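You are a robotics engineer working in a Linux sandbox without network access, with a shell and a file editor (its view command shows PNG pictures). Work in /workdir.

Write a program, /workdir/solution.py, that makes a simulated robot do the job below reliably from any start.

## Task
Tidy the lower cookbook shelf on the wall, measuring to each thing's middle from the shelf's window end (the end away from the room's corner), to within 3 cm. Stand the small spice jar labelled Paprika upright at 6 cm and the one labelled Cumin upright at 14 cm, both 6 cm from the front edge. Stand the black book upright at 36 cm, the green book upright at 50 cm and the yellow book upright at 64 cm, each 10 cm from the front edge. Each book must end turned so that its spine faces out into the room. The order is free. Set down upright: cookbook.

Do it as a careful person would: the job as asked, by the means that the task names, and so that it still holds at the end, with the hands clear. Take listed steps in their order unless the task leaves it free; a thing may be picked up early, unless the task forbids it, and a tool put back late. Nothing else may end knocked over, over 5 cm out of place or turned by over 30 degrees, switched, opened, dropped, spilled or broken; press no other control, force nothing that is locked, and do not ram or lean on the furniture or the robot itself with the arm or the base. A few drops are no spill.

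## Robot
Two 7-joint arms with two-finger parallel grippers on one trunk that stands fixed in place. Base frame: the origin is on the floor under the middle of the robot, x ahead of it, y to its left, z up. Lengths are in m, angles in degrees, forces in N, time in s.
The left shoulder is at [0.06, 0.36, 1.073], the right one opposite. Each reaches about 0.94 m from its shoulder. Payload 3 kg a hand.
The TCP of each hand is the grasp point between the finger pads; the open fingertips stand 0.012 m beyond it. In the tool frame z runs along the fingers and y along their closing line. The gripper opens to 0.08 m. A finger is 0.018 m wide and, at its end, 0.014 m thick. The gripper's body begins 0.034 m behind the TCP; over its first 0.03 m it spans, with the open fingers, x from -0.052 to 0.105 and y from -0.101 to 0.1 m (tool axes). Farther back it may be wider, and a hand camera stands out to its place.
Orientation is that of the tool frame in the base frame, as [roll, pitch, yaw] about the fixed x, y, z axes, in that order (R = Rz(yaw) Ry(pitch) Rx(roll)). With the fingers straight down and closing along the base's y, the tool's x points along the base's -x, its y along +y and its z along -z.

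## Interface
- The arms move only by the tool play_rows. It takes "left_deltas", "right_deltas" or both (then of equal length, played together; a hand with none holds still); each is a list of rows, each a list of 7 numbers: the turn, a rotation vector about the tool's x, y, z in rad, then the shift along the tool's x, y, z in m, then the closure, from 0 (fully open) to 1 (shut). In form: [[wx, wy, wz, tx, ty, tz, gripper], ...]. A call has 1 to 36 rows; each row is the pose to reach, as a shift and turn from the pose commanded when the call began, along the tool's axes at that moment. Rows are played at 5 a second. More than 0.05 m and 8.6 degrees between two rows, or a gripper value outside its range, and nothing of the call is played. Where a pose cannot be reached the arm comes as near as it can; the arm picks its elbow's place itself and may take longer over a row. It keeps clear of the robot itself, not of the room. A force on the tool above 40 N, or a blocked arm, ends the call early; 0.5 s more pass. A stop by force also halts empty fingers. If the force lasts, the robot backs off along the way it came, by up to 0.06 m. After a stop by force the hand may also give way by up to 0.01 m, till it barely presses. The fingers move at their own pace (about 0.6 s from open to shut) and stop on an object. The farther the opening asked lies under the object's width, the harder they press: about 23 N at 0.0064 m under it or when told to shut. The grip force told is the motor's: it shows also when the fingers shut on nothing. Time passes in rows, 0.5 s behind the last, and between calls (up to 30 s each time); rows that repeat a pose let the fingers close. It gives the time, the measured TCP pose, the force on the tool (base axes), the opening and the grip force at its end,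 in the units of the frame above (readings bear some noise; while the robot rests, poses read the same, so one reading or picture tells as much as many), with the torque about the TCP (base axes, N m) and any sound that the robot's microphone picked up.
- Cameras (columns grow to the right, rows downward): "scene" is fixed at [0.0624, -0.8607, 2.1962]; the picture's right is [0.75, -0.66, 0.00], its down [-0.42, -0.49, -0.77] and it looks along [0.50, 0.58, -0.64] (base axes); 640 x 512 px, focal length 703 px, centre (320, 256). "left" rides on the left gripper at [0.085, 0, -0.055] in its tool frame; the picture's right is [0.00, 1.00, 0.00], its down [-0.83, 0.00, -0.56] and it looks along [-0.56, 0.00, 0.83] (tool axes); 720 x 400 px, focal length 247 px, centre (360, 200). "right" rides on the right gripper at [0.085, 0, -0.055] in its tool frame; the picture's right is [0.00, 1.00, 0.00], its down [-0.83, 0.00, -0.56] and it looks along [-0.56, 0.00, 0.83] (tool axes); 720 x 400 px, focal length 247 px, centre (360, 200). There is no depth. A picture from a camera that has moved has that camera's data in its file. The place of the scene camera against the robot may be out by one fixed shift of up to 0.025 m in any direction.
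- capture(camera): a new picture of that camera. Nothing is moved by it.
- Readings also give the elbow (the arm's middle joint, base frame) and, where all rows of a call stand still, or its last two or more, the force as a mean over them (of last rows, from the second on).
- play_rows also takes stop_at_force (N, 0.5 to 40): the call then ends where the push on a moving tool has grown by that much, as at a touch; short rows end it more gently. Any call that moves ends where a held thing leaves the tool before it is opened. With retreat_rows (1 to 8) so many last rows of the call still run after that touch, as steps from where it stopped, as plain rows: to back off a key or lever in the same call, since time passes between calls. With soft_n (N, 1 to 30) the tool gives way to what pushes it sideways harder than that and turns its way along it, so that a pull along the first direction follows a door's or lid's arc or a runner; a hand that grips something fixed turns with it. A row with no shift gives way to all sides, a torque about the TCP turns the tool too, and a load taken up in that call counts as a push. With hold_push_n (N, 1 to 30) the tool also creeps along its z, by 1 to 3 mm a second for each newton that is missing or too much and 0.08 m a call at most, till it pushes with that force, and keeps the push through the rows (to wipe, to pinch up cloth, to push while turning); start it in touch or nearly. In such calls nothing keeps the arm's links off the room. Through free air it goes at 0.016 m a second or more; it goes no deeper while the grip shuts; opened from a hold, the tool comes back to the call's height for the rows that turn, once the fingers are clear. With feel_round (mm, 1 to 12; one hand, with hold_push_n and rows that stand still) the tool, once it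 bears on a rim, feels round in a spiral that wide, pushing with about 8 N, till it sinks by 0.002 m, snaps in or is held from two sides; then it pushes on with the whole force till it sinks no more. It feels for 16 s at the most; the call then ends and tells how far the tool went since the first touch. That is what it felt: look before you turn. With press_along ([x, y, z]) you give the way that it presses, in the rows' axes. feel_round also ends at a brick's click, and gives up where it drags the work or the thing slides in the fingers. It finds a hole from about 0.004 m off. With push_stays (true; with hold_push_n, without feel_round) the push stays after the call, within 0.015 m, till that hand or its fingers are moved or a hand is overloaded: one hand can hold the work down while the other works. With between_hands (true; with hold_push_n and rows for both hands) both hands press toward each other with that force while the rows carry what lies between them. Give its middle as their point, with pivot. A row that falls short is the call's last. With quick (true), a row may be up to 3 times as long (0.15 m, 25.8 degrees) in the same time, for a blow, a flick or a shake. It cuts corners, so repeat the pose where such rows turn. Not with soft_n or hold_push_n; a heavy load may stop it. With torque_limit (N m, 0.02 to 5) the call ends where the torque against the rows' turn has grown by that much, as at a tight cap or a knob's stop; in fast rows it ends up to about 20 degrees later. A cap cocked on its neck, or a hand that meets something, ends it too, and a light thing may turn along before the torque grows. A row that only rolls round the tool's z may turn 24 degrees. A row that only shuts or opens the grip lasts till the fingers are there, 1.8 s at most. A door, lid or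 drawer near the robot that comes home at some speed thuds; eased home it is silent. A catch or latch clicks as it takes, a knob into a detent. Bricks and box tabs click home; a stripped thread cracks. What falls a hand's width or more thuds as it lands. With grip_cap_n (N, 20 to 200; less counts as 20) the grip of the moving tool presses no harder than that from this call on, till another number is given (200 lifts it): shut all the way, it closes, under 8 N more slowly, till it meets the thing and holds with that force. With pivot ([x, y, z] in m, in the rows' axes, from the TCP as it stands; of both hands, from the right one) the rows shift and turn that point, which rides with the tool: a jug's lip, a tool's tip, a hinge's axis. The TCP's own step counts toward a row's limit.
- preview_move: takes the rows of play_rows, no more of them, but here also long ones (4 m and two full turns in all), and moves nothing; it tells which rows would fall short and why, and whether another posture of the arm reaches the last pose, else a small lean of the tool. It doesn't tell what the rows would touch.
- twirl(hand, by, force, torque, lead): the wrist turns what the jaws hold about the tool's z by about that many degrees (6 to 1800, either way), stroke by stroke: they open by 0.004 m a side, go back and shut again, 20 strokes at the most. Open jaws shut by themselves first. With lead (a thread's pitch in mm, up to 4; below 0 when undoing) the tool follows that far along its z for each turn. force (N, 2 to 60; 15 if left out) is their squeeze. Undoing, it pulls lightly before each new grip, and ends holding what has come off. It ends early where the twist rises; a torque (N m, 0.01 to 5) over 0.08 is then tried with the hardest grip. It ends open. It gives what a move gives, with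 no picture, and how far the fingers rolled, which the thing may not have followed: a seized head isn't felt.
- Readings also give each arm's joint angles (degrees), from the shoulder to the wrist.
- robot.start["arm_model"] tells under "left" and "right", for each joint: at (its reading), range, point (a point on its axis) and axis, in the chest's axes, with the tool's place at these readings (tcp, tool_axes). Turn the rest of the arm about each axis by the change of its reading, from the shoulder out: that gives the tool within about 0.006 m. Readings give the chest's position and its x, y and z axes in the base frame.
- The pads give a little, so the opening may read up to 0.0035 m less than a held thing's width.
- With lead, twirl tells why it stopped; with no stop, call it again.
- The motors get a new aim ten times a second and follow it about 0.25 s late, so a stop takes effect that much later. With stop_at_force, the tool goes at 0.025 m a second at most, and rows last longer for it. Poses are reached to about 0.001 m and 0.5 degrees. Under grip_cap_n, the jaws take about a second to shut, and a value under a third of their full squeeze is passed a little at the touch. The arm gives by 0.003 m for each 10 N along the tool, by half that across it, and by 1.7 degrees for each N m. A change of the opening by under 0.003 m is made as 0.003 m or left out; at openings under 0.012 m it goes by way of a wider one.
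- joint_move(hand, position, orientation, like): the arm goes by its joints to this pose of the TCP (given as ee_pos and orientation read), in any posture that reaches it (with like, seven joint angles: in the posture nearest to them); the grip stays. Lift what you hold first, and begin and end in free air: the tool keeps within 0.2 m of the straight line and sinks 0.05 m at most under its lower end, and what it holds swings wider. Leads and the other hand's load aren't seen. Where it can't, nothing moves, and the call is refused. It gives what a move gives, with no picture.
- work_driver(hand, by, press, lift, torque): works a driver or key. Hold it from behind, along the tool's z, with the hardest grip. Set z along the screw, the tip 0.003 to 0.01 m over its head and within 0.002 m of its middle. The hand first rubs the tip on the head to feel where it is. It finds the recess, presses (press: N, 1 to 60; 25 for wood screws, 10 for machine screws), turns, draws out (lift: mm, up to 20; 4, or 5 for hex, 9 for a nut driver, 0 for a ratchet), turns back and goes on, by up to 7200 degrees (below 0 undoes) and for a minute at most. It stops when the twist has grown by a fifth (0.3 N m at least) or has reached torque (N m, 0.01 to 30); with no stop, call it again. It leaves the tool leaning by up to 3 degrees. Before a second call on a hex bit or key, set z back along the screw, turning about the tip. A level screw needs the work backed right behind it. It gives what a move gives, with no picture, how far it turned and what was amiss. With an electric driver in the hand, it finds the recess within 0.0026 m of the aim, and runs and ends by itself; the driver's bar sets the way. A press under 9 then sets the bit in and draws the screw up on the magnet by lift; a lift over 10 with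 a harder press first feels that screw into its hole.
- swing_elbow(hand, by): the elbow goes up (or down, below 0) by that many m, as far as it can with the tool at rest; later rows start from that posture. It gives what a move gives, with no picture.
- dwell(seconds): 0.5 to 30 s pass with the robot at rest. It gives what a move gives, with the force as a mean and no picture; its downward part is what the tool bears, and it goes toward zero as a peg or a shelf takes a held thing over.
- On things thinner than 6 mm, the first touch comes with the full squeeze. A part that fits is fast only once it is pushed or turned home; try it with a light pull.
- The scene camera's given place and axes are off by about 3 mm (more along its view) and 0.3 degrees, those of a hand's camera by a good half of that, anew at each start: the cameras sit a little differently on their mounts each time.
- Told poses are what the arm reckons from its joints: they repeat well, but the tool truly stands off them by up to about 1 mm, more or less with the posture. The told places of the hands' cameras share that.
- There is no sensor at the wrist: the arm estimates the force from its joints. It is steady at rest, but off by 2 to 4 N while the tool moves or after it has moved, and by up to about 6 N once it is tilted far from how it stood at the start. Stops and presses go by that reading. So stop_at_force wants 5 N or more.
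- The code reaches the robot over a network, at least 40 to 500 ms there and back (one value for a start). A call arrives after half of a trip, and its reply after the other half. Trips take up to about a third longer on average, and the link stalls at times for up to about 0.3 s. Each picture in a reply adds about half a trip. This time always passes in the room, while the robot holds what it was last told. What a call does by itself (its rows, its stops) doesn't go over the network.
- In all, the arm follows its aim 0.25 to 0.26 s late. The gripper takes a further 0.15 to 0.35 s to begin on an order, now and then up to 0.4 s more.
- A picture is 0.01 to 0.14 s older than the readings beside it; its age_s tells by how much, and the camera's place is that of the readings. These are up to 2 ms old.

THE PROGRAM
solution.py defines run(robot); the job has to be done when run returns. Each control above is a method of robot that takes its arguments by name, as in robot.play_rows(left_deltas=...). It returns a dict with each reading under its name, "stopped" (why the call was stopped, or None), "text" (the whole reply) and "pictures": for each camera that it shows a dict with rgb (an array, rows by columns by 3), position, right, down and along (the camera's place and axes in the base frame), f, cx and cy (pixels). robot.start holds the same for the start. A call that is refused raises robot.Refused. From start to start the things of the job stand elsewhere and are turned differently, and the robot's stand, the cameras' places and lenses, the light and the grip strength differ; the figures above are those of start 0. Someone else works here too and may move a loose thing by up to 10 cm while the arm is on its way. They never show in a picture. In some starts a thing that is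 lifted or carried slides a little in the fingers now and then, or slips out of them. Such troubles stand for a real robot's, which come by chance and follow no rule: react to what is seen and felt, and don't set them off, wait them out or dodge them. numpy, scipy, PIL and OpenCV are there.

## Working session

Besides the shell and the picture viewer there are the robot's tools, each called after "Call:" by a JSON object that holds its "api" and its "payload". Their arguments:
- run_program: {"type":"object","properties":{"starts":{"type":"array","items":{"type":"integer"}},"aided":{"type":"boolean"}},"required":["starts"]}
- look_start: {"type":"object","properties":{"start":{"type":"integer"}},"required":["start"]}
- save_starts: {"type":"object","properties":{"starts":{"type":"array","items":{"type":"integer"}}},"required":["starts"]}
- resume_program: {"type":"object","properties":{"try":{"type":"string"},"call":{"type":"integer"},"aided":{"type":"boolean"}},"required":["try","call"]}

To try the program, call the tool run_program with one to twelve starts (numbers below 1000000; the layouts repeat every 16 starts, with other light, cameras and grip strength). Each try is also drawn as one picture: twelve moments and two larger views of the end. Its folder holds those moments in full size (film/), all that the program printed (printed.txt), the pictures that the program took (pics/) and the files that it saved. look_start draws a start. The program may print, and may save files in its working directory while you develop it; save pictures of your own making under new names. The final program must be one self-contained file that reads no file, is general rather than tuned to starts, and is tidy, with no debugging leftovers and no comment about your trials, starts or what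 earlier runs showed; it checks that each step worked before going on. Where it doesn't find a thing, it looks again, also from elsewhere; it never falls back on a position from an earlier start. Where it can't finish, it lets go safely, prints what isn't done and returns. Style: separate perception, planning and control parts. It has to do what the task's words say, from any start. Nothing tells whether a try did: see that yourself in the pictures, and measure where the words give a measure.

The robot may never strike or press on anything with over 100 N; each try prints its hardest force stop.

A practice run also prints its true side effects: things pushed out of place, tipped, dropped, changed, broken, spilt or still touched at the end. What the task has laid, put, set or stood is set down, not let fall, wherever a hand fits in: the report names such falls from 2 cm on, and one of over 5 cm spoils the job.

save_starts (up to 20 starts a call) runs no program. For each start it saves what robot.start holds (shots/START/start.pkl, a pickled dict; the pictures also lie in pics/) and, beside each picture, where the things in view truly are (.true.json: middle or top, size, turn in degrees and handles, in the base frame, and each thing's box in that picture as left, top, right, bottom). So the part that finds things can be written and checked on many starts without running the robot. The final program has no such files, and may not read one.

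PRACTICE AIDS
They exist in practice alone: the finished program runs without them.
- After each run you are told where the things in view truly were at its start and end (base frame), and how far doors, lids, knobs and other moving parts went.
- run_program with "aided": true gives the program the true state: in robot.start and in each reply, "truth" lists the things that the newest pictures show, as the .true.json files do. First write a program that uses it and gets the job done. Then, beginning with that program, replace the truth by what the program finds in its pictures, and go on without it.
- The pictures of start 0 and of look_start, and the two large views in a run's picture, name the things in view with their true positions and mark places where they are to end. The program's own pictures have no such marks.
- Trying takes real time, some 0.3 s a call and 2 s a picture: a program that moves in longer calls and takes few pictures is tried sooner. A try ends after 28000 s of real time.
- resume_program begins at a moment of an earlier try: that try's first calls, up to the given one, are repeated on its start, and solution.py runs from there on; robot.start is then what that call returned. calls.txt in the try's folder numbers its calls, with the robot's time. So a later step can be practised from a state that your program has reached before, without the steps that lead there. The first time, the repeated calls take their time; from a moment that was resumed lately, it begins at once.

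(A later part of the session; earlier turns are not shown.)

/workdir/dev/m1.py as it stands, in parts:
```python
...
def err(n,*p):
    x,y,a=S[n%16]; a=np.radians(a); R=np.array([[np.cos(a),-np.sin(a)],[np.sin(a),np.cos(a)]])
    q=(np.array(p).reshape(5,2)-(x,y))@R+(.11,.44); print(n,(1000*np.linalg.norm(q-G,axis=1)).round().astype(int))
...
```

Call:
{"api": "run_program", "payload": {"starts": [7011,7014,7015,7016,31337,48005,90210,161803,271828,314159,577215,693147]}}

```text
start 7011: the program ran to its end; ended at 296 s after 169 calls; force stops 0; side effects: none; picture: runs/031_start7011/film.png
truly, at the start (base frame, m): paprika jar middle [0.653, -0.198, 1.209], turned 15.0 degrees; lower cookbook shelf top [0.69, -0.01, 1.16], turned 90.0 degrees; cumin jar middle [0.638, -0.043, 1.209], turned -180.0 degrees; cookbook middle [0.665, 0.153, 1.26], turned -90.0 degrees; cookbook middle [0.66, 0.239, 1.265], turned -90.0 degrees; cookbook middle [0.67, 0.329, 1.27], turned -90.0 degrees; paprika jar flip lid middle [0.653, -0.199, 1.261], turned to -0.0 degrees (shut 0.0, open 125.0); woven basket middle [0.664, -0.26, 1.57], turned -90.0 degrees; cumin jar flip lid middle [0.638, -0.042, 1.261], turned to -0.0 degrees (shut 0.0, open 125.0)
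truly, at the end (base frame, m): paprika jar middle [0.638, -0.386, 1.209], turned 4.0 degrees; cumin jar middle [0.638, -0.306, 1.209], turned 155.0 degrees; cookbook middle [0.676, -0.087, 1.26], turned -90.0 degrees; cookbook middle [0.681, 0.053, 1.265], turned -90.0 degrees; cookbook middle [0.679, 0.193, 1.27], turned -90.0 degrees; cumin jar flip lid middle [0.638, -0.305, 1.261], turned to -0.0 degrees (shut 0.0, open 125.0); woven basket middle [0.664, -0.26, 1.57], turned -90.0 degrees; cookbook middle [0.679, 0.297, 1.531], turned -88.0 degrees; paprika jar flip lid middle [0.638, -0.387, 1.261], turned to -0.0 degrees (shut 0.0, open 125.0)
truly, parts that move: paprika jar flip lid turns from 0 (shut) to 125 (open) degrees: -0 at the start, -0 to -0 on the way, -0 at the end; cumin jar flip lid turns from 0 (shut) to 125 (open) degrees: -0 at the start, -0 to -0 on the way, -0 at the end; waffle iron lid turns from 0 (shut) to 100 (open) degrees: -0 at the start, -0 to -0 on the way, -0 at the end
Looking again: the black book seems to have slid down in the fingers
Done: both jars and all three books stand in their places.

start 7014: the program ran to its end; ended at 230 s after 140 calls; force stops 0; side effects: none; picture: runs/031_start7014/film.png
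truly, at the start (base frame, m): paprika jar middle [0.593, -0.227, 1.209], turned -148.0 degrees; lower cookbook shelf top [0.64, -0.01, 1.16], turned 90.0 degrees; cumin jar middle [0.595, -0.089, 1.209], turned 47.0 degrees; cookbook middle [0.615, 0.153, 1.26], turned -90.0 degrees; cookbook middle [0.61, 0.239, 1.265], turned -90.0 degrees; cookbook middle [0.62, 0.329, 1.27], turned -90.0 degrees; cookbook middle [0.629, 0.297, 1.531], turned -88.0 degrees; woven basket middle [0.614, -0.26, 1.57], turned -90.0 degrees; cumin jar flip lid middle [0.596, -0.09, 1.261], turned to -0.0 degrees (shut 0.0, open 125.0); paprika jar flip lid middle [0.593, -0.226, 1.261], turned to -0.0 degrees (shut 0.0, open 125.0)
truly, at the end (base frame, m): paprika jar middle [0.597, -0.388, 1.209], turned -147.0 degrees; cumin jar middle [0.594, -0.308, 1.209], turned 22.0 degrees; cookbook middle [0.63, -0.089, 1.26], turned -90.0 degrees; cookbook middle [0.632, 0.052, 1.265], turned -90.0 degrees; cookbook middle [0.631, 0.191, 1.27], turned -90.0 degrees; cumin jar flip lid middle [0.594, -0.309, 1.261], turned to -0.0 degrees (shut 0.0, open 125.0); woven basket middle [0.614, -0.26, 1.57], turned -90.0 degrees; cookbook middle [0.629, 0.297, 1.531], turned -88.0 degrees; paprika jar flip lid middle [0.596, -0.388, 1.261], turned to -0.0 degrees (shut 0.0, open 125.0)
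truly, parts that move: cumin jar flip lid turns from 0 (shut) to 125 (open) degrees: -0 at the start, -0 to -0 on the way, -0 at the end; paprika jar flip lid turns from 0 (shut) to 125 (open) degrees: -0 at the start, -0 to -0 on the way, -0 at the end; waffle iron lid turns from 0 (shut) to 100 (open) degrees: -0 at the start, -0 to -0 on the way, -0 at the end; water filter tap turns from 0 (shut) to 45 (open) degrees: 0 at the start, 0 to 0 on the way, 0 at the end
Done: both jars and all three books stand in their places.

start 7015: the program ran to its end; ended at 265 s after 154 calls; force stops 0; side effects: none; picture: runs/031_start7015/film.png
truly, at the start (base frame, m): paprika jar middle [0.708, -0.012, 1.209], turned -95.0 degrees; lower cookbook shelf top [0.74, 0.09, 1.16], turned 90.0 degrees; cumin jar middle [0.726, 0.148, 1.209], turned 135.0 degrees; cookbook middle [0.715, 0.253, 1.26], turned -90.0 degrees; cookbook middle [0.71, 0.339, 1.265], turned -90.0 degrees; cookbook middle [0.72, 0.429, 1.27], turned -90.0 degrees; cookbook middle [0.729, 0.397, 1.531], turned -88.0 degrees; paprika jar flip lid middle [0.707, -0.012, 1.261], turned to -0.0 degrees (shut 0.0, open 125.0); woven basket middle [0.714, -0.16, 1.57], turned -90.0 degrees; cumin jar flip lid middle [0.727, 0.149, 1.261], turned to -0.0 degrees (shut 0.0, open 125.0)
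truly, at the end (base frame, m): paprika jar middle [0.696, -0.293, 1.209], turned -120.0 degrees; cumin jar middle [0.696, -0.21, 1.209], turned 105.0 degrees; cookbook middle [0.733, 0.007, 1.26], turned -90.0 degrees; cookbook middle [0.733, 0.148, 1.265], turned -90.0 degrees; cookbook middle [0.73, 0.289, 1.27], turned -90.0 degrees; woven basket middle [0.714, -0.16, 1.57], turned -90.0 degrees; cumin jar flip lid middle [0.697, -0.21, 1.261], turned to -0.0 degrees (shut 0.0, open 125.0); cookbook middle [0.729, 0.397, 1.531], turned -88.0 degrees; paprika jar flip lid middle [0.696, -0.293, 1.261], turned to -0.0 degrees (shut 0.0, open 125.0)
truly, parts that move: paprika jar flip lid turns from 0 (shut) to 125 (open) degrees: -0 at the start, -0 to -0 on the way, -0 at the end; cumin jar flip lid turns from 0 (shut) to 125 (open) degrees: -0 at the start, -0 to -0 on the way, -0 at the end; waffle iron lid turns from 0 (shut) to 100 (open) degrees: -0 at the start, -0 to -0 on the way, -0 at the end
Done: both jars and all three books stand in their places.

start 7016: the program ran to its end; ended at 244 s after 137 calls; force stops 0; side effects: none; picture: runs/031_start7016/film.png
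truly, at the start (base frame, m): paprika jar middle [0.755, -0.114, 1.209], turned -174.0 degrees; lower cookbook shelf top [0.79, 0.04, 1.16], turned 90.0 degrees; cumin jar middle [0.753, -0.006, 1.209], turned 107.0 degrees; cookbook middle [0.765, 0.203, 1.26], turned -90.0 degrees; cookbook middle [0.76, 0.289, 1.265], turned -90.0 degrees; cookbook middle [0.77, 0.379, 1.27], turned -90.0 degrees; paprika jar flip lid middle [0.755, -0.113, 1.261], turned to -0.0 degrees (shut 0.0, open 125.0); cumin jar flip lid middle [0.754, -0.005, 1.261], turned to -0.0 degrees (shut 0.0, open 125.0); woven basket middle [0.764, -0.21, 1.57], turned -90.0 degrees
truly, at the end (base frame, m): paprika jar middle [0.743, -0.339, 1.209], turned 163.0 degrees; cumin jar middle [0.744, -0.259, 1.209], turned 83.0 degrees; cookbook middle [0.781, -0.037, 1.26], turned -90.0 degrees; cookbook middle [0.776, 0.102, 1.265], turned -90.0 degrees; cookbook middle [0.778, 0.242, 1.27], turned -90.0 degrees; cumin jar flip lid middle [0.745, -0.259, 1.261], turned to -0.0 degrees (shut 0.0, open 125.0); woven basket middle [0.764, -0.21, 1.57], turned -90.0 degrees; cookbook middle [0.779, 0.347, 1.531], turned -88.0 degrees; paprika jar flip lid middle [0.743, -0.338, 1.261], turned to -0.0 degrees (shut 0.0, open 125.0)
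truly, parts that move: paprika jar flip lid turns from 0 (shut) to 125 (open) degrees: -0 at the start, -0 to -0 on the way, -0 at the end; cumin jar flip lid turns from 0 (shut) to 125 (open) degrees: -0 at the start, -0 to -0 on the way, -0 at the end; waffle iron lid turns from 0 (shut) to 100 (open) degrees: -0 at the start, -0 to -0 on the way, -0 at the end
Done: both jars and all three books stand in their places.

start 31337: the program ran to its end; ended at 292 s after 154 calls; force stops 0; side effects: none; picture: runs/031_start31337/film.png
truly, at the start (base frame, m): paprika jar middle [0.793, -0.039, 1.209], turned 142.0 degrees; lower cookbook shelf top [0.84, -0.01, 1.16], turned 90.0 degrees; cumin jar middle [0.802, 0.05, 1.209], turned -135.0 degrees; cookbook middle [0.815, 0.153, 1.26], turned -90.0 degrees; cookbook middle [0.81, 0.239, 1.265], turned -90.0 degrees; cookbook middle [0.82, 0.329, 1.27], turned -90.0 degrees; paprika jar flip lid middle [0.794, -0.038, 1.261], turned to -0.0 degrees (shut 0.0, open 125.0); cumin jar flip lid middle [0.801, 0.051, 1.261], turned to -0.0 degrees (shut 0.0, open 125.0); woven basket middle [0.814, -0.26, 1.57], turned -90.0 degrees; cookbook middle [0.829, 0.297, 1.531], turned -88.0 degrees
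truly, at the end (base frame, m): paprika jar middle [0.79, -0.392, 1.209], turned 117.0 degrees; cumin jar middle [0.791, -0.313, 1.209], turned -180.0 degrees; cookbook middle [0.827, -0.094, 1.26], turned -90.0 degrees; cookbook middle [0.829, 0.046, 1.265], turned -91.0 degrees; cookbook middle [0.826, 0.187, 1.27], turned -90.0 degrees; cumin jar flip lid middle [0.791, -0.312, 1.261], turned to -0.0 degrees (shut 0.0, open 125.0); paprika jar flip lid middle [0.791, -0.391, 1.261], turned to -0.0 degrees (shut 0.0, open 125.0); cookbook middle [0.829, 0.297, 1.531], turned -88.0 degrees; woven basket middle [0.814, -0.26, 1.57], turned -90.0 degrees
truly, parts that move: paprika jar flip lid turns from 0 (shut) to 125 (open) degrees: -0 at the start, -0 to -0 on the way, -0 at the end; cumin jar flip lid turns from 0 (shut) to 125 (open) degrees: -0 at the start, -0 to -0 on the way, -0 at the end; waffle iron lid turns from 0 (shut) to 100 (open) degrees: -0 at the start, -0 to -0 on the way, -0 at the end
Done: both jars and all three books stand in their places.

start 48005: the program ran to its end; ended at 344 s after 172 calls; force stops 0; side effects: none; picture: runs/031_start48005/film.png
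truly, at the start (base frame, m): paprika jar middle [0.521, 0.322, 1.209], turned 16.0 degrees; lower cookbook shelf top [0.46, 0.445, 1.16], turned 135.0 degrees; cumin jar middle [0.407, 0.45, 1.209], turned -135.0 degrees; cookbook middle [0.327, 0.543, 1.26], turned -45.0 degrees; cookbook middle [0.262, 0.6, 1.265], turned -45.0 degrees; cookbook middle [0.206, 0.671, 1.27], turned -45.0 degrees; cumin jar flip lid middle [0.406, 0.451, 1.261], turned to -0.0 degrees (shut 0.0, open 125.0); cookbook middle [0.235, 0.655, 1.531], turned -43.0 degrees; paprika jar flip lid middle [0.521, 0.321, 1.261], turned to -0.0 degrees (shut 0.0, open 125.0); woven basket middle [0.618, 0.25, 1.57], turned -45.0 degrees; waffle iron switch middle [0.672, -0.283, 0.935], turned to -0.0 degrees (shut 0.0, open 44.0); waffle iron lid middle [0.779, -0.196, 1.005], turned to -0.0 degrees (shut 0.0, open 100.0); waffle iron middle [0.781, -0.194, 0.95], turned -45.0 degrees
truly, at the end (base frame, m): paprika jar middle [0.693, 0.142, 1.209], turned -8.0 degrees; cumin jar middle [0.637, 0.201, 1.209], turned 170.0 degrees; cookbook middle [0.512, 0.386, 1.26], turned -45.0 degrees; cookbook middle [0.412, 0.483, 1.265], turned -45.0 degrees; cookbook middle [0.308, 0.578, 1.27], turned -45.0 degrees; cookbook middle [0.235, 0.655, 1.531], turned -43.0 degrees; cumin jar flip lid middle [0.637, 0.202, 1.261], turned to -0.0 degrees (shut 0.0, open 125.0); paprika jar flip lid middle [0.692, 0.141, 1.261], turned to -0.0 degrees (shut 0.0, open 125.0); woven basket middle [0.618, 0.25, 1.57], turned -45.0 degrees
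truly, parts that move: cumin jar flip lid turns from 0 (shut) to 125 (open) degrees: -0 at the start, -0 to -0 on the way, -0 at the end; paprika jar flip lid turns from 0 (shut) to 125 (open) degrees: -0 at the start, -0 to -0 on the way, -0 at the end; waffle iron switch turns from 0 (shut) to 44 (open) degrees: -0 at the start, -0 to -0 on the way, -0 at the end; waffle iron lid turns from 0 (shut) to 100 (open) degrees: -0 at the start, -0 to -0 on the way, -0 at the end
Looking again: stopped in row 1 (left hand): the force on the tool changed by as much as was asked; the commanded pose now lies on the row's line, as far along as the tool got
Done: both jars and all three books stand in their places.

start 90210: the program ran to its end; ended at 257 s after 146 calls; force stops 0; side effects: none; picture: runs/031_start90210/film.png
truly, at the start (base frame, m): paprika jar middle [0.686, -0.224, 1.209], turned -23.0 degrees; lower cookbook shelf top [0.74, -0.01, 1.16], turned 90.0 degrees; cumin jar middle [0.667, -0.108, 1.209], turned 86.0 degrees; cookbook middle [0.715, 0.153, 1.26], turned -90.0 degrees; cookbook middle [0.71, 0.239, 1.265], turned -90.0 degrees; cookbook middle [0.72, 0.329, 1.27], turned -90.0 degrees; paprika jar flip lid middle [0.686, -0.225, 1.261], turned to -0.0 degrees (shut 0.0, open 125.0); cumin jar flip lid middle [0.668, -0.108, 1.261], turned to -0.0 degrees (shut 0.0, open 125.0); woven basket middle [0.714, -0.26, 1.57], turned -90.0 degrees; cookbook middle [0.729, 0.297, 1.531], turned -88.0 degrees
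truly, at the end (base frame, m): paprika jar middle [0.691, -0.386, 1.209], turned -28.0 degrees; cumin jar middle [0.691, -0.308, 1.209], turned 58.0 degrees; cookbook middle [0.729, -0.088, 1.26], turned -90.0 degrees; cookbook middle [0.729, 0.053, 1.265], turned -90.0 degrees; cookbook middle [0.725, 0.192, 1.27], turned -90.0 degrees; cumin jar flip lid middle [0.692, -0.309, 1.261], turned to -0.0 degrees (shut 0.0, open 125.0); woven basket middle [0.714, -0.26, 1.57], turned -90.0 degrees; cookbook middle [0.729, 0.297, 1.531], turned -88.0 degrees; paprika jar flip lid middle [0.69, -0.387, 1.261], turned to -0.0 degrees (shut 0.0, open 125.0)
truly, parts that move: paprika jar flip lid turns from 0 (shut) to 125 (open) degrees: -0 at the start, -0 to -0 on the way, -0 at the end; cumin jar flip lid turns from 0 (shut) to 125 (open) degrees: -0 at the start, -0 to -0 on the way, -0 at the end; waffle iron lid turns from 0 (shut) to 100 (open) degrees: -0 at the start, -0 to -0 on the way, -0 at the end
Done: both jars and all three books stand in their places.

start 161803: the program ran to its end; ended at 305 s after 158 calls; force stops 0; side effects: none; picture: runs/031_start161803/film.png
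truly, at the start (base frame, m): paprika jar middle [0.688, 0.025, 1.209], turned 163.0 degrees; lower cookbook shelf top [0.74, 0.09, 1.16], turned 90.0 degrees; cumin jar middle [0.68, 0.191, 1.209], turned -91.0 degrees; cookbook middle [0.715, 0.253, 1.26], turned -90.0 degrees; cookbook middle [0.71, 0.339, 1.265], turned -90.0 degrees; cookbook middle [0.72, 0.429, 1.27], turned -90.0 degrees; woven basket middle [0.714, -0.16, 1.57], turned -90.0 degrees; paprika jar flip lid middle [0.688, 0.026, 1.261], turned to -0.0 degrees (shut 0.0, open 125.0); cumin jar flip lid middle [0.679, 0.191, 1.261], turned to -0.0 degrees (shut 0.0, open 125.0); cookbook middle [0.729, 0.397, 1.531], turned -88.0 degrees
truly, at the end (base frame, m): paprika jar middle [0.685, -0.29, 1.209], turned 138.0 degrees; cumin jar middle [0.692, -0.211, 1.209], turned -151.0 degrees; cookbook middle [0.734, 0.007, 1.26], turned -91.0 degrees; cookbook middle [0.729, 0.148, 1.265], turned -91.0 degrees; cookbook middle [0.729, 0.287, 1.27], turned -91.0 degrees; cumin jar flip lid middle [0.692, -0.21, 1.261], turned to -0.0 degrees (shut 0.0, open 125.0); woven basket middle [0.714, -0.16, 1.57], turned -90.0 degrees; cookbook middle [0.729, 0.397, 1.531], turned -88.0 degrees; paprika jar flip lid middle [0.686, -0.289, 1.261], turned to -0.0 degrees (shut 0.0, open 125.0)
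truly, parts that move: paprika jar flip lid turns from 0 (shut) to 125 (open) degrees: -0 at the start, -0 to -0 on the way, -0 at the end; cumin jar flip lid turns from 0 (shut) to 125 (open) degrees: -0 at the start, -0 to -0 on the way, -0 at the end; waffle iron lid turns from 0 (shut) to 100 (open) degrees: -0 at the start, -0 to -0 on the way, -0 at the end
Done: both jars and all three books stand in their places.

start 271828: the program ran to its end; ended at 263 s after 137 calls; force stops 0; side effects: none; picture: runs/031_start271828/film.png
truly, at the start (base frame, m): paprika jar middle [0.682, -0.17, 1.209], turned -21.0 degrees; lower cookbook shelf top [0.74, -0.01, 1.16], turned 90.0 degrees; cumin jar middle [0.665, 0.038, 1.209], turned -81.0 degrees; cookbook middle [0.715, 0.153, 1.26], turned -90.0 degrees; cookbook middle [0.71, 0.239, 1.265], turned -90.0 degrees; cookbook middle [0.72, 0.329, 1.27], turned -90.0 degrees; cumin jar flip lid middle [0.664, 0.038, 1.261], turned to -0.0 degrees (shut 0.0, open 125.0); cookbook middle [0.729, 0.297, 1.531], turned -88.0 degrees; woven basket middle [0.714, -0.26, 1.57], turned -90.0 degrees; paprika jar flip lid middle [0.682, -0.171, 1.261], turned to -0.0 degrees (shut 0.0, open 125.0)
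truly, at the end (base frame, m): paprika jar middle [0.694, -0.392, 1.209], turned -31.0 degrees; cumin jar middle [0.693, -0.31, 1.209], turned -121.0 degrees; cookbook middle [0.734, -0.091, 1.26], turned -91.0 degrees; cookbook middle [0.735, 0.049, 1.265], turned -90.0 degrees; cookbook middle [0.731, 0.188, 1.27], turned -90.0 degrees; cumin jar flip lid middle [0.692, -0.31, 1.261], turned to -0.0 degrees (shut 0.0, open 125.0); woven basket middle [0.714, -0.26, 1.57], turned -90.0 degrees; cookbook middle [0.729, 0.297, 1.531], turned -88.0 degrees; paprika jar flip lid middle [0.693, -0.393, 1.261], turned to -0.0 degrees (shut 0.0, open 125.0)
truly, parts that move: cumin jar flip lid turns from 0 (shut) to 125 (open) degrees: -0 at the start, -0 to -0 on the way, -0 at the end; paprika jar flip lid turns from 0 (shut) to 125 (open) degrees: -0 at the start, -0 to -0 on the way, -0 at the end; waffle iron lid turns from 0 (shut) to 100 (open) degrees: -0 at the start, -0 to -0 on the way, -0 at the end
Done: both jars and all three books stand in their places.

start 314159: the program ran to its end; ended at 312 s after 148 calls; force stops 0; side effects: none; picture: runs/031_start314159/film.png
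truly, at the start (base frame, m): paprika jar middle [0.69, -0.13, 1.209], turned -90.0 degrees; lower cookbook shelf top [0.74, -0.01, 1.16], turned 90.0 degrees; cumin jar middle [0.677, 0.092, 1.209], turned 95.0 degrees; cookbook middle [0.715, 0.153, 1.26], turned -90.0 degrees; cookbook middle [0.71, 0.239, 1.265], turned -90.0 degrees; cookbook middle [0.72, 0.329, 1.27], turned -90.0 degrees; cumin jar flip lid middle [0.678, 0.092, 1.261], turned to -0.0 degrees (shut 0.0, open 125.0); cookbook middle [0.729, 0.297, 1.531], turned -88.0 degrees; paprika jar flip lid middle [0.689, -0.13, 1.261], turned to -0.0 degrees (shut 0.0, open 125.0); woven basket middle [0.714, -0.26, 1.57], turned -90.0 degrees
truly, at the end (base frame, m): paprika jar middle [0.684, -0.387, 1.209], turned -115.0 degrees; cumin jar middle [0.688, -0.311, 1.209], turned 10.0 degrees; cookbook middle [0.731, -0.09, 1.26], turned -90.0 degrees; cookbook middle [0.733, 0.05, 1.265], turned -90.0 degrees; cookbook middle [0.73, 0.189, 1.27], turned -91.0 degrees; cumin jar flip lid middle [0.688, -0.312, 1.261], turned to -0.0 degrees (shut 0.0, open 125.0); paprika jar flip lid middle [0.683, -0.387, 1.261], turned to -0.0 degrees (shut 0.0, open 125.0); woven basket middle [0.714, -0.26, 1.57], turned -90.0 degrees; cookbook middle [0.729, 0.297, 1.531], turned -88.0 degrees
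truly, parts that move: cumin jar flip lid turns from 0 (shut) to 125 (open) degrees: -0 at the start, -0 to -0 on the way, -0 at the end; paprika jar flip lid turns from 0 (shut) to 125 (open) degrees: -0 at the start, -0 to -0 on the way, -0 at the end; waffle iron lid turns from 0 (shut) to 100 (open) degrees: -0 at the start, -0 to -0 on the way, -0 at the end
Done: both jars and all three books stand in their places.

start 577215: the program ran to its end; ended at 291 s after 145 calls; force stops 0; side effects: none; picture: runs/031_start577215/film.png
truly, at the start (base frame, m): paprika jar middle [0.69, -0.13, 1.209], turned -90.0 degrees; lower cookbook shelf top [0.74, -0.01, 1.16], turned 90.0 degrees; cumin jar middle [0.677, 0.092, 1.209], turned 95.0 degrees; cookbook middle [0.715, 0.153, 1.26], turned -90.0 degrees; cookbook middle [0.71, 0.239, 1.265], turned -90.0 degrees; cookbook middle [0.72, 0.329, 1.27], turned -90.0 degrees; cumin jar flip lid middle [0.678, 0.092, 1.261], turned to -0.0 degrees (shut 0.0, open 125.0); cookbook middle [0.729, 0.297, 1.531], turned -88.0 degrees; paprika jar flip lid middle [0.689, -0.13, 1.261], turned to -0.0 degrees (shut 0.0, open 125.0); woven basket middle [0.714, -0.26, 1.57], turned -90.0 degrees
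truly, at the end (base frame, m): paprika jar middle [0.692, -0.389, 1.209], turned -100.0 degrees; cumin jar middle [0.692, -0.309, 1.209], turned 10.0 degrees; cookbook middle [0.732, -0.089, 1.26], turned -90.0 degrees; cookbook middle [0.733, 0.051, 1.265], turned -90.0 degrees; cookbook middle [0.726, 0.192, 1.27], turned -90.0 degrees; cumin jar flip lid middle [0.692, -0.31, 1.261], turned to -0.0 degrees (shut 0.0, open 125.0); woven basket middle [0.714, -0.26, 1.57], turned -90.0 degrees; cookbook middle [0.729, 0.297, 1.531], turned -88.0 degrees; paprika jar flip lid middle [0.692, -0.389, 1.261], turned to -0.0 degrees (shut 0.0, open 125.0)
truly, parts that move: cumin jar flip lid turns from 0 (shut) to 125 (open) degrees: -0 at the start, -0 to -0 on the way, -0 at the end; paprika jar flip lid turns from 0 (shut) to 125 (open) degrees: -0 at the start, -0 to -0 on the way, -0 at the end; waffle iron lid turns from 0 (shut) to 100 (open) degrees: -0 at the start, -0 to -0 on the way, -0 at the end
Done: both jars and all three books stand in their places.

start 693147: the program ran to its end; ended at 362 s after 172 calls; force stops 0; side effects: none; picture: runs/031_start693147/film.png
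truly, at the start (base frame, m): paprika jar middle [0.688, 0.025, 1.209], turned 163.0 degrees; lower cookbook shelf top [0.74, 0.09, 1.16], turned 90.0 degrees; cumin jar middle [0.68, 0.191, 1.209], turned -91.0 degrees; cookbook middle [0.715, 0.253, 1.26], turned -90.0 degrees; cookbook middle [0.71, 0.339, 1.265], turned -90.0 degrees; cookbook middle [0.72, 0.429, 1.27], turned -90.0 degrees; woven basket middle [0.714, -0.16, 1.57], turned -90.0 degrees; cumin jar flip lid middle [0.679, 0.191, 1.261], turned to -0.0 degrees (shut 0.0, open 125.0); paprika jar flip lid middle [0.688, 0.026, 1.261], turned to -0.0 degrees (shut 0.0, open 125.0); cookbook middle [0.729, 0.397, 1.531], turned -88.0 degrees
truly, at the end (base frame, m): paprika jar middle [0.69, -0.288, 1.209], turned 138.0 degrees; cumin jar middle [0.689, -0.208, 1.209], turned -178.0 degrees; cookbook middle [0.727, 0.012, 1.26], turned -90.0 degrees; cookbook middle [0.728, 0.151, 1.265], turned -90.0 degrees; cookbook middle [0.726, 0.29, 1.27], turned -90.0 degrees; cumin jar flip lid middle [0.689, -0.207, 1.261], turned to -0.0 degrees (shut 0.0, open 125.0); woven basket middle [0.714, -0.16, 1.57], turned -90.0 degrees; cookbook middle [0.729, 0.397, 1.531], turned -88.0 degrees; paprika jar flip lid middle [0.691, -0.288, 1.261], turned to -0.0 degrees (shut 0.0, open 125.0)
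truly, parts that move: cumin jar flip lid turns from 0 (shut) to 125 (open) degrees: -0 at the start, -0 to -0 on the way, -0 at the end; paprika jar flip lid turns from 0 (shut) to 125 (open) degrees: -0 at the start, -0 to -0 on the way, -0 at the end; waffle iron lid turns from 0 (shut) to 100 (open) degrees: -0 at the start, -0 to -0 on the way, -0 at the end
Looking again: the black book seems to have slid down in the fingers
Done: both jars and all three books stand in their places.
```

```bash
cd /workdir; python3 - <<'E'
import sys; sys.path.insert(0,'dev')
from m1 import err
err(7011,.638,-.386,.638,-.306,.676,-.087,.681,.053,.679,.193)
err(7014,.597,-.388,.594,-.308,.63,-.089,.632,.052,.631,.191)
err(7015,.696,-.293,.696,-.21,.733,.007,.733,.148,.73,.289)
err(7016,.743,-.339,.744,-.259,.781,-.037,.776,.102,.778,.242)
err(31337,.79,-.392,.791,-.313,.827,-.094,.829,.046,.826,.187)
err(48005,.693,.142,.637,.201,.512,.386,.412,.483,.308,.578)
err(90210,.691,-.386,.691,-.308,.729,-.088,.729,.053,.725,.192)
err(161803,.685,-.29,.692,-.211,.734,.007,.729,.148,.729,.287)
err(271828,.694,-.392,.693,-.31,.734,-.091,.735,.049,.731,.188)
err(314159,.684,-.387,.688,-.311,.731,-.09,.733,.05,.73,.189)
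err(577215,.692,-.389,.692,-.309,.732,-.089,.733,.051,.726,.192)
err(693147,.69,-.288,.689,-.208,.727,.012,.728,.151,.726,.29)
E
awk '{printf "%s:%d%s ", $1,$2,substr($4,1,2)}' runs/031_start48005/calls.txt
```

```text
7011 [4 4 5 3 3]
7014 [7 4 1 3 1]
7015 [7 6 4 4 1]
7016 [3 4 3 4 3]
31337 [2 3 5 4 5]
48005 [1 3 5 3 4]
90210 [4 2 2 3 5]
161803 [5 2 5 2 3]
271828 [4 3 4 5 2]
314159 [7 2 1 3 1]
577215 [2 2 2 3 4]
693147 [2 2 4 2 4]
1:3pl 2:5pl 3:9pl 4:11pl 5:13pl 6:13ca 7:14ca 8:23pl 9:25pl 10:25ca 11:26ca 12:27pl 13:28pr 14:31pl 15:31ca 16:31ca 17:35pl 18:35ca 19:37pl 20:39pl 21:44pl 22:44ca 23:45ca 24:51pl 25:51ca 26:52ca 27:53pl 28:55pl 29:61pl 30:61ca 31:61ca 32:72pl 33:73pl 34:84pl 35:87pl 36:90pl 37:90ca 38:91ca 39:93pl 40:93pr 41:95pl 42:96ca 43:96ca 44:99pl 45:100ca 46:102pl 47:103pl 48:108pl 49:108ca 50:109ca 51:115pl 52:115ca 53:115ca 54:121pl 55:121ca 56:122ca 57:124pl 58:126pl 59:132pl 60:132ca 61:132ca 62:140pl 63:142pl 64:145pl 65:152pl 66:157pl 67:160pl 68:162pl 69:164pl 70:166pl 71:166ca 72:166ca 73:168pl 74:168pr 75:170pl 76:170ca 77:170ca 78:174pl 79:174ca 80:176pl 81:178pl 82:183pl 83:183ca 84:184ca 85:190pl 86:190ca 87:191ca 88:192pl 89:194pl 90:198pl 91:199ca 92:199ca 93:205pl 94:207pl 95:210pl 96:213pl 97:217pl 98:220pl 99:224pl 100:227pl 101:227ca 102:227ca 103:229pl 104:229pr 105:230pl 106:231ca 107:231ca 108:234pl 109:235ca 110:237pl 111:238pl 112:243pl 113:243ca 114:244ca 115:249pl 116:249ca 117:249ca 118:251pl 119:254pl 120:258pl 121:259ca 122:259ca 123:264pl 124:266pl 125:269pl 126:270ca 127:270ca 128:272pl 129:272pr 130:274pl 131:274ca 132:275ca 133:278pl 134:278ca 135:280pl 136:282pl 137:285pl 138:286ca 139:286ca 140:287pl 141:289pl 142:290pl 143:295pl 144:298pl 145:300pl 146:300ca 147:301ca 148:308pl 149:310pl 150:311ca 151:311ca 152:313pl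 153:313pr 154:315pl 155:315ca 156:315ca 157:319pl 158:319ca 159:321pl 160:323pl 161:327pl 162:327ca 163:327ca 164:330pl 165:332pl 166:337pl 167:337ca 168:337ca 169:341pl 170:343pl 171:343ca 172:344ca 
```

View /workdir/runs/031_start48005/film.png

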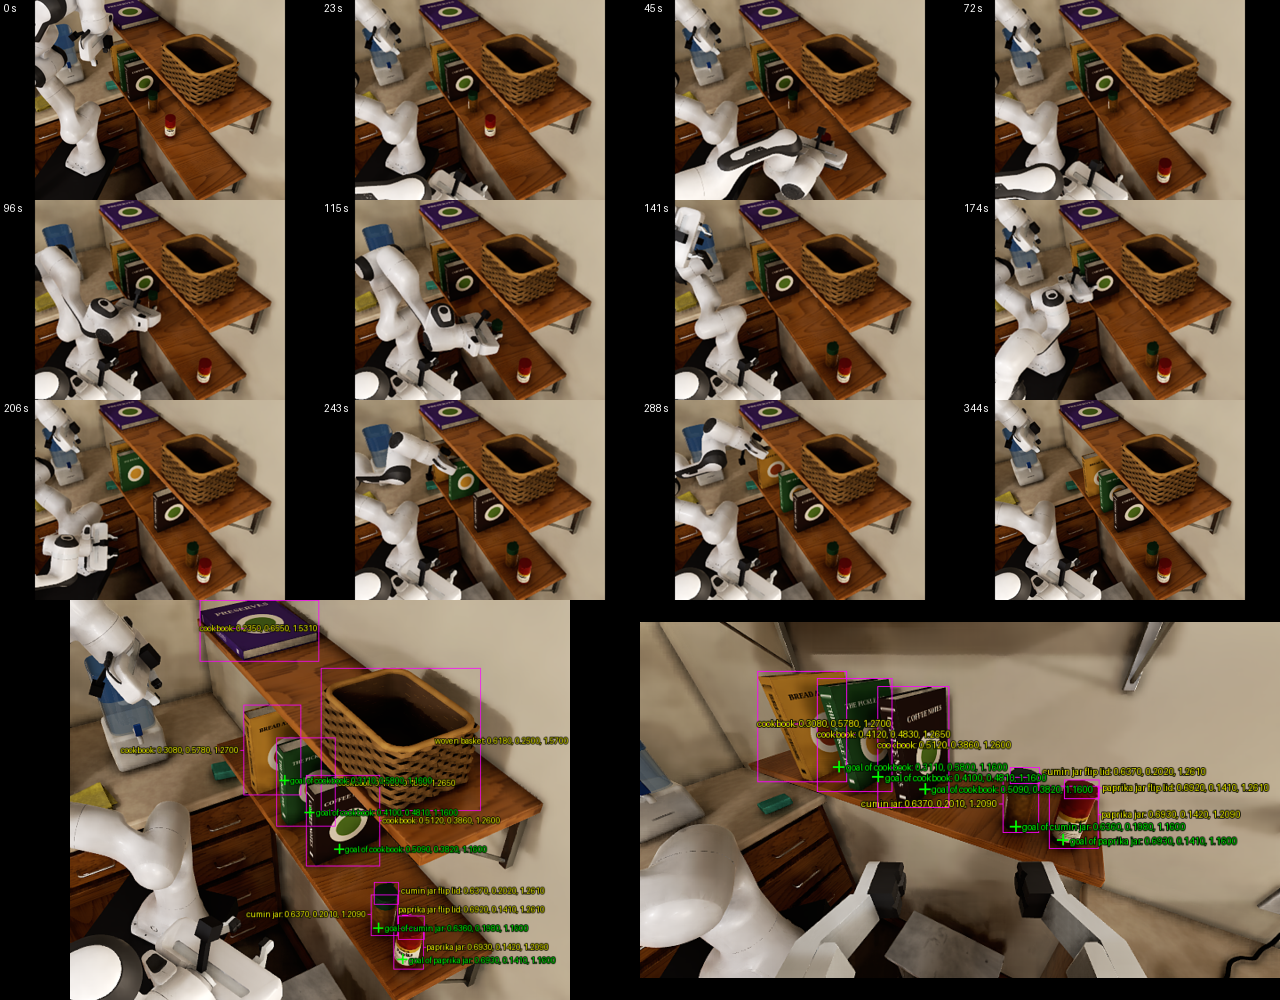

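```bash
cd /workdir && cmp solution.py dev/final_030.py && echo identical && python3 -m py_compile solution.py && echo compiles && wc -l solution.py && grep -nE "open\(|truth|pickle|imwrite|\.save\(|np\.load" solution.py | head; ls -d */ | head -20
```

```text
identical
compiles
1412 solution.py
__pycache__/
dev/
pics/
runs/
shots/
src/
start0/
view/
```

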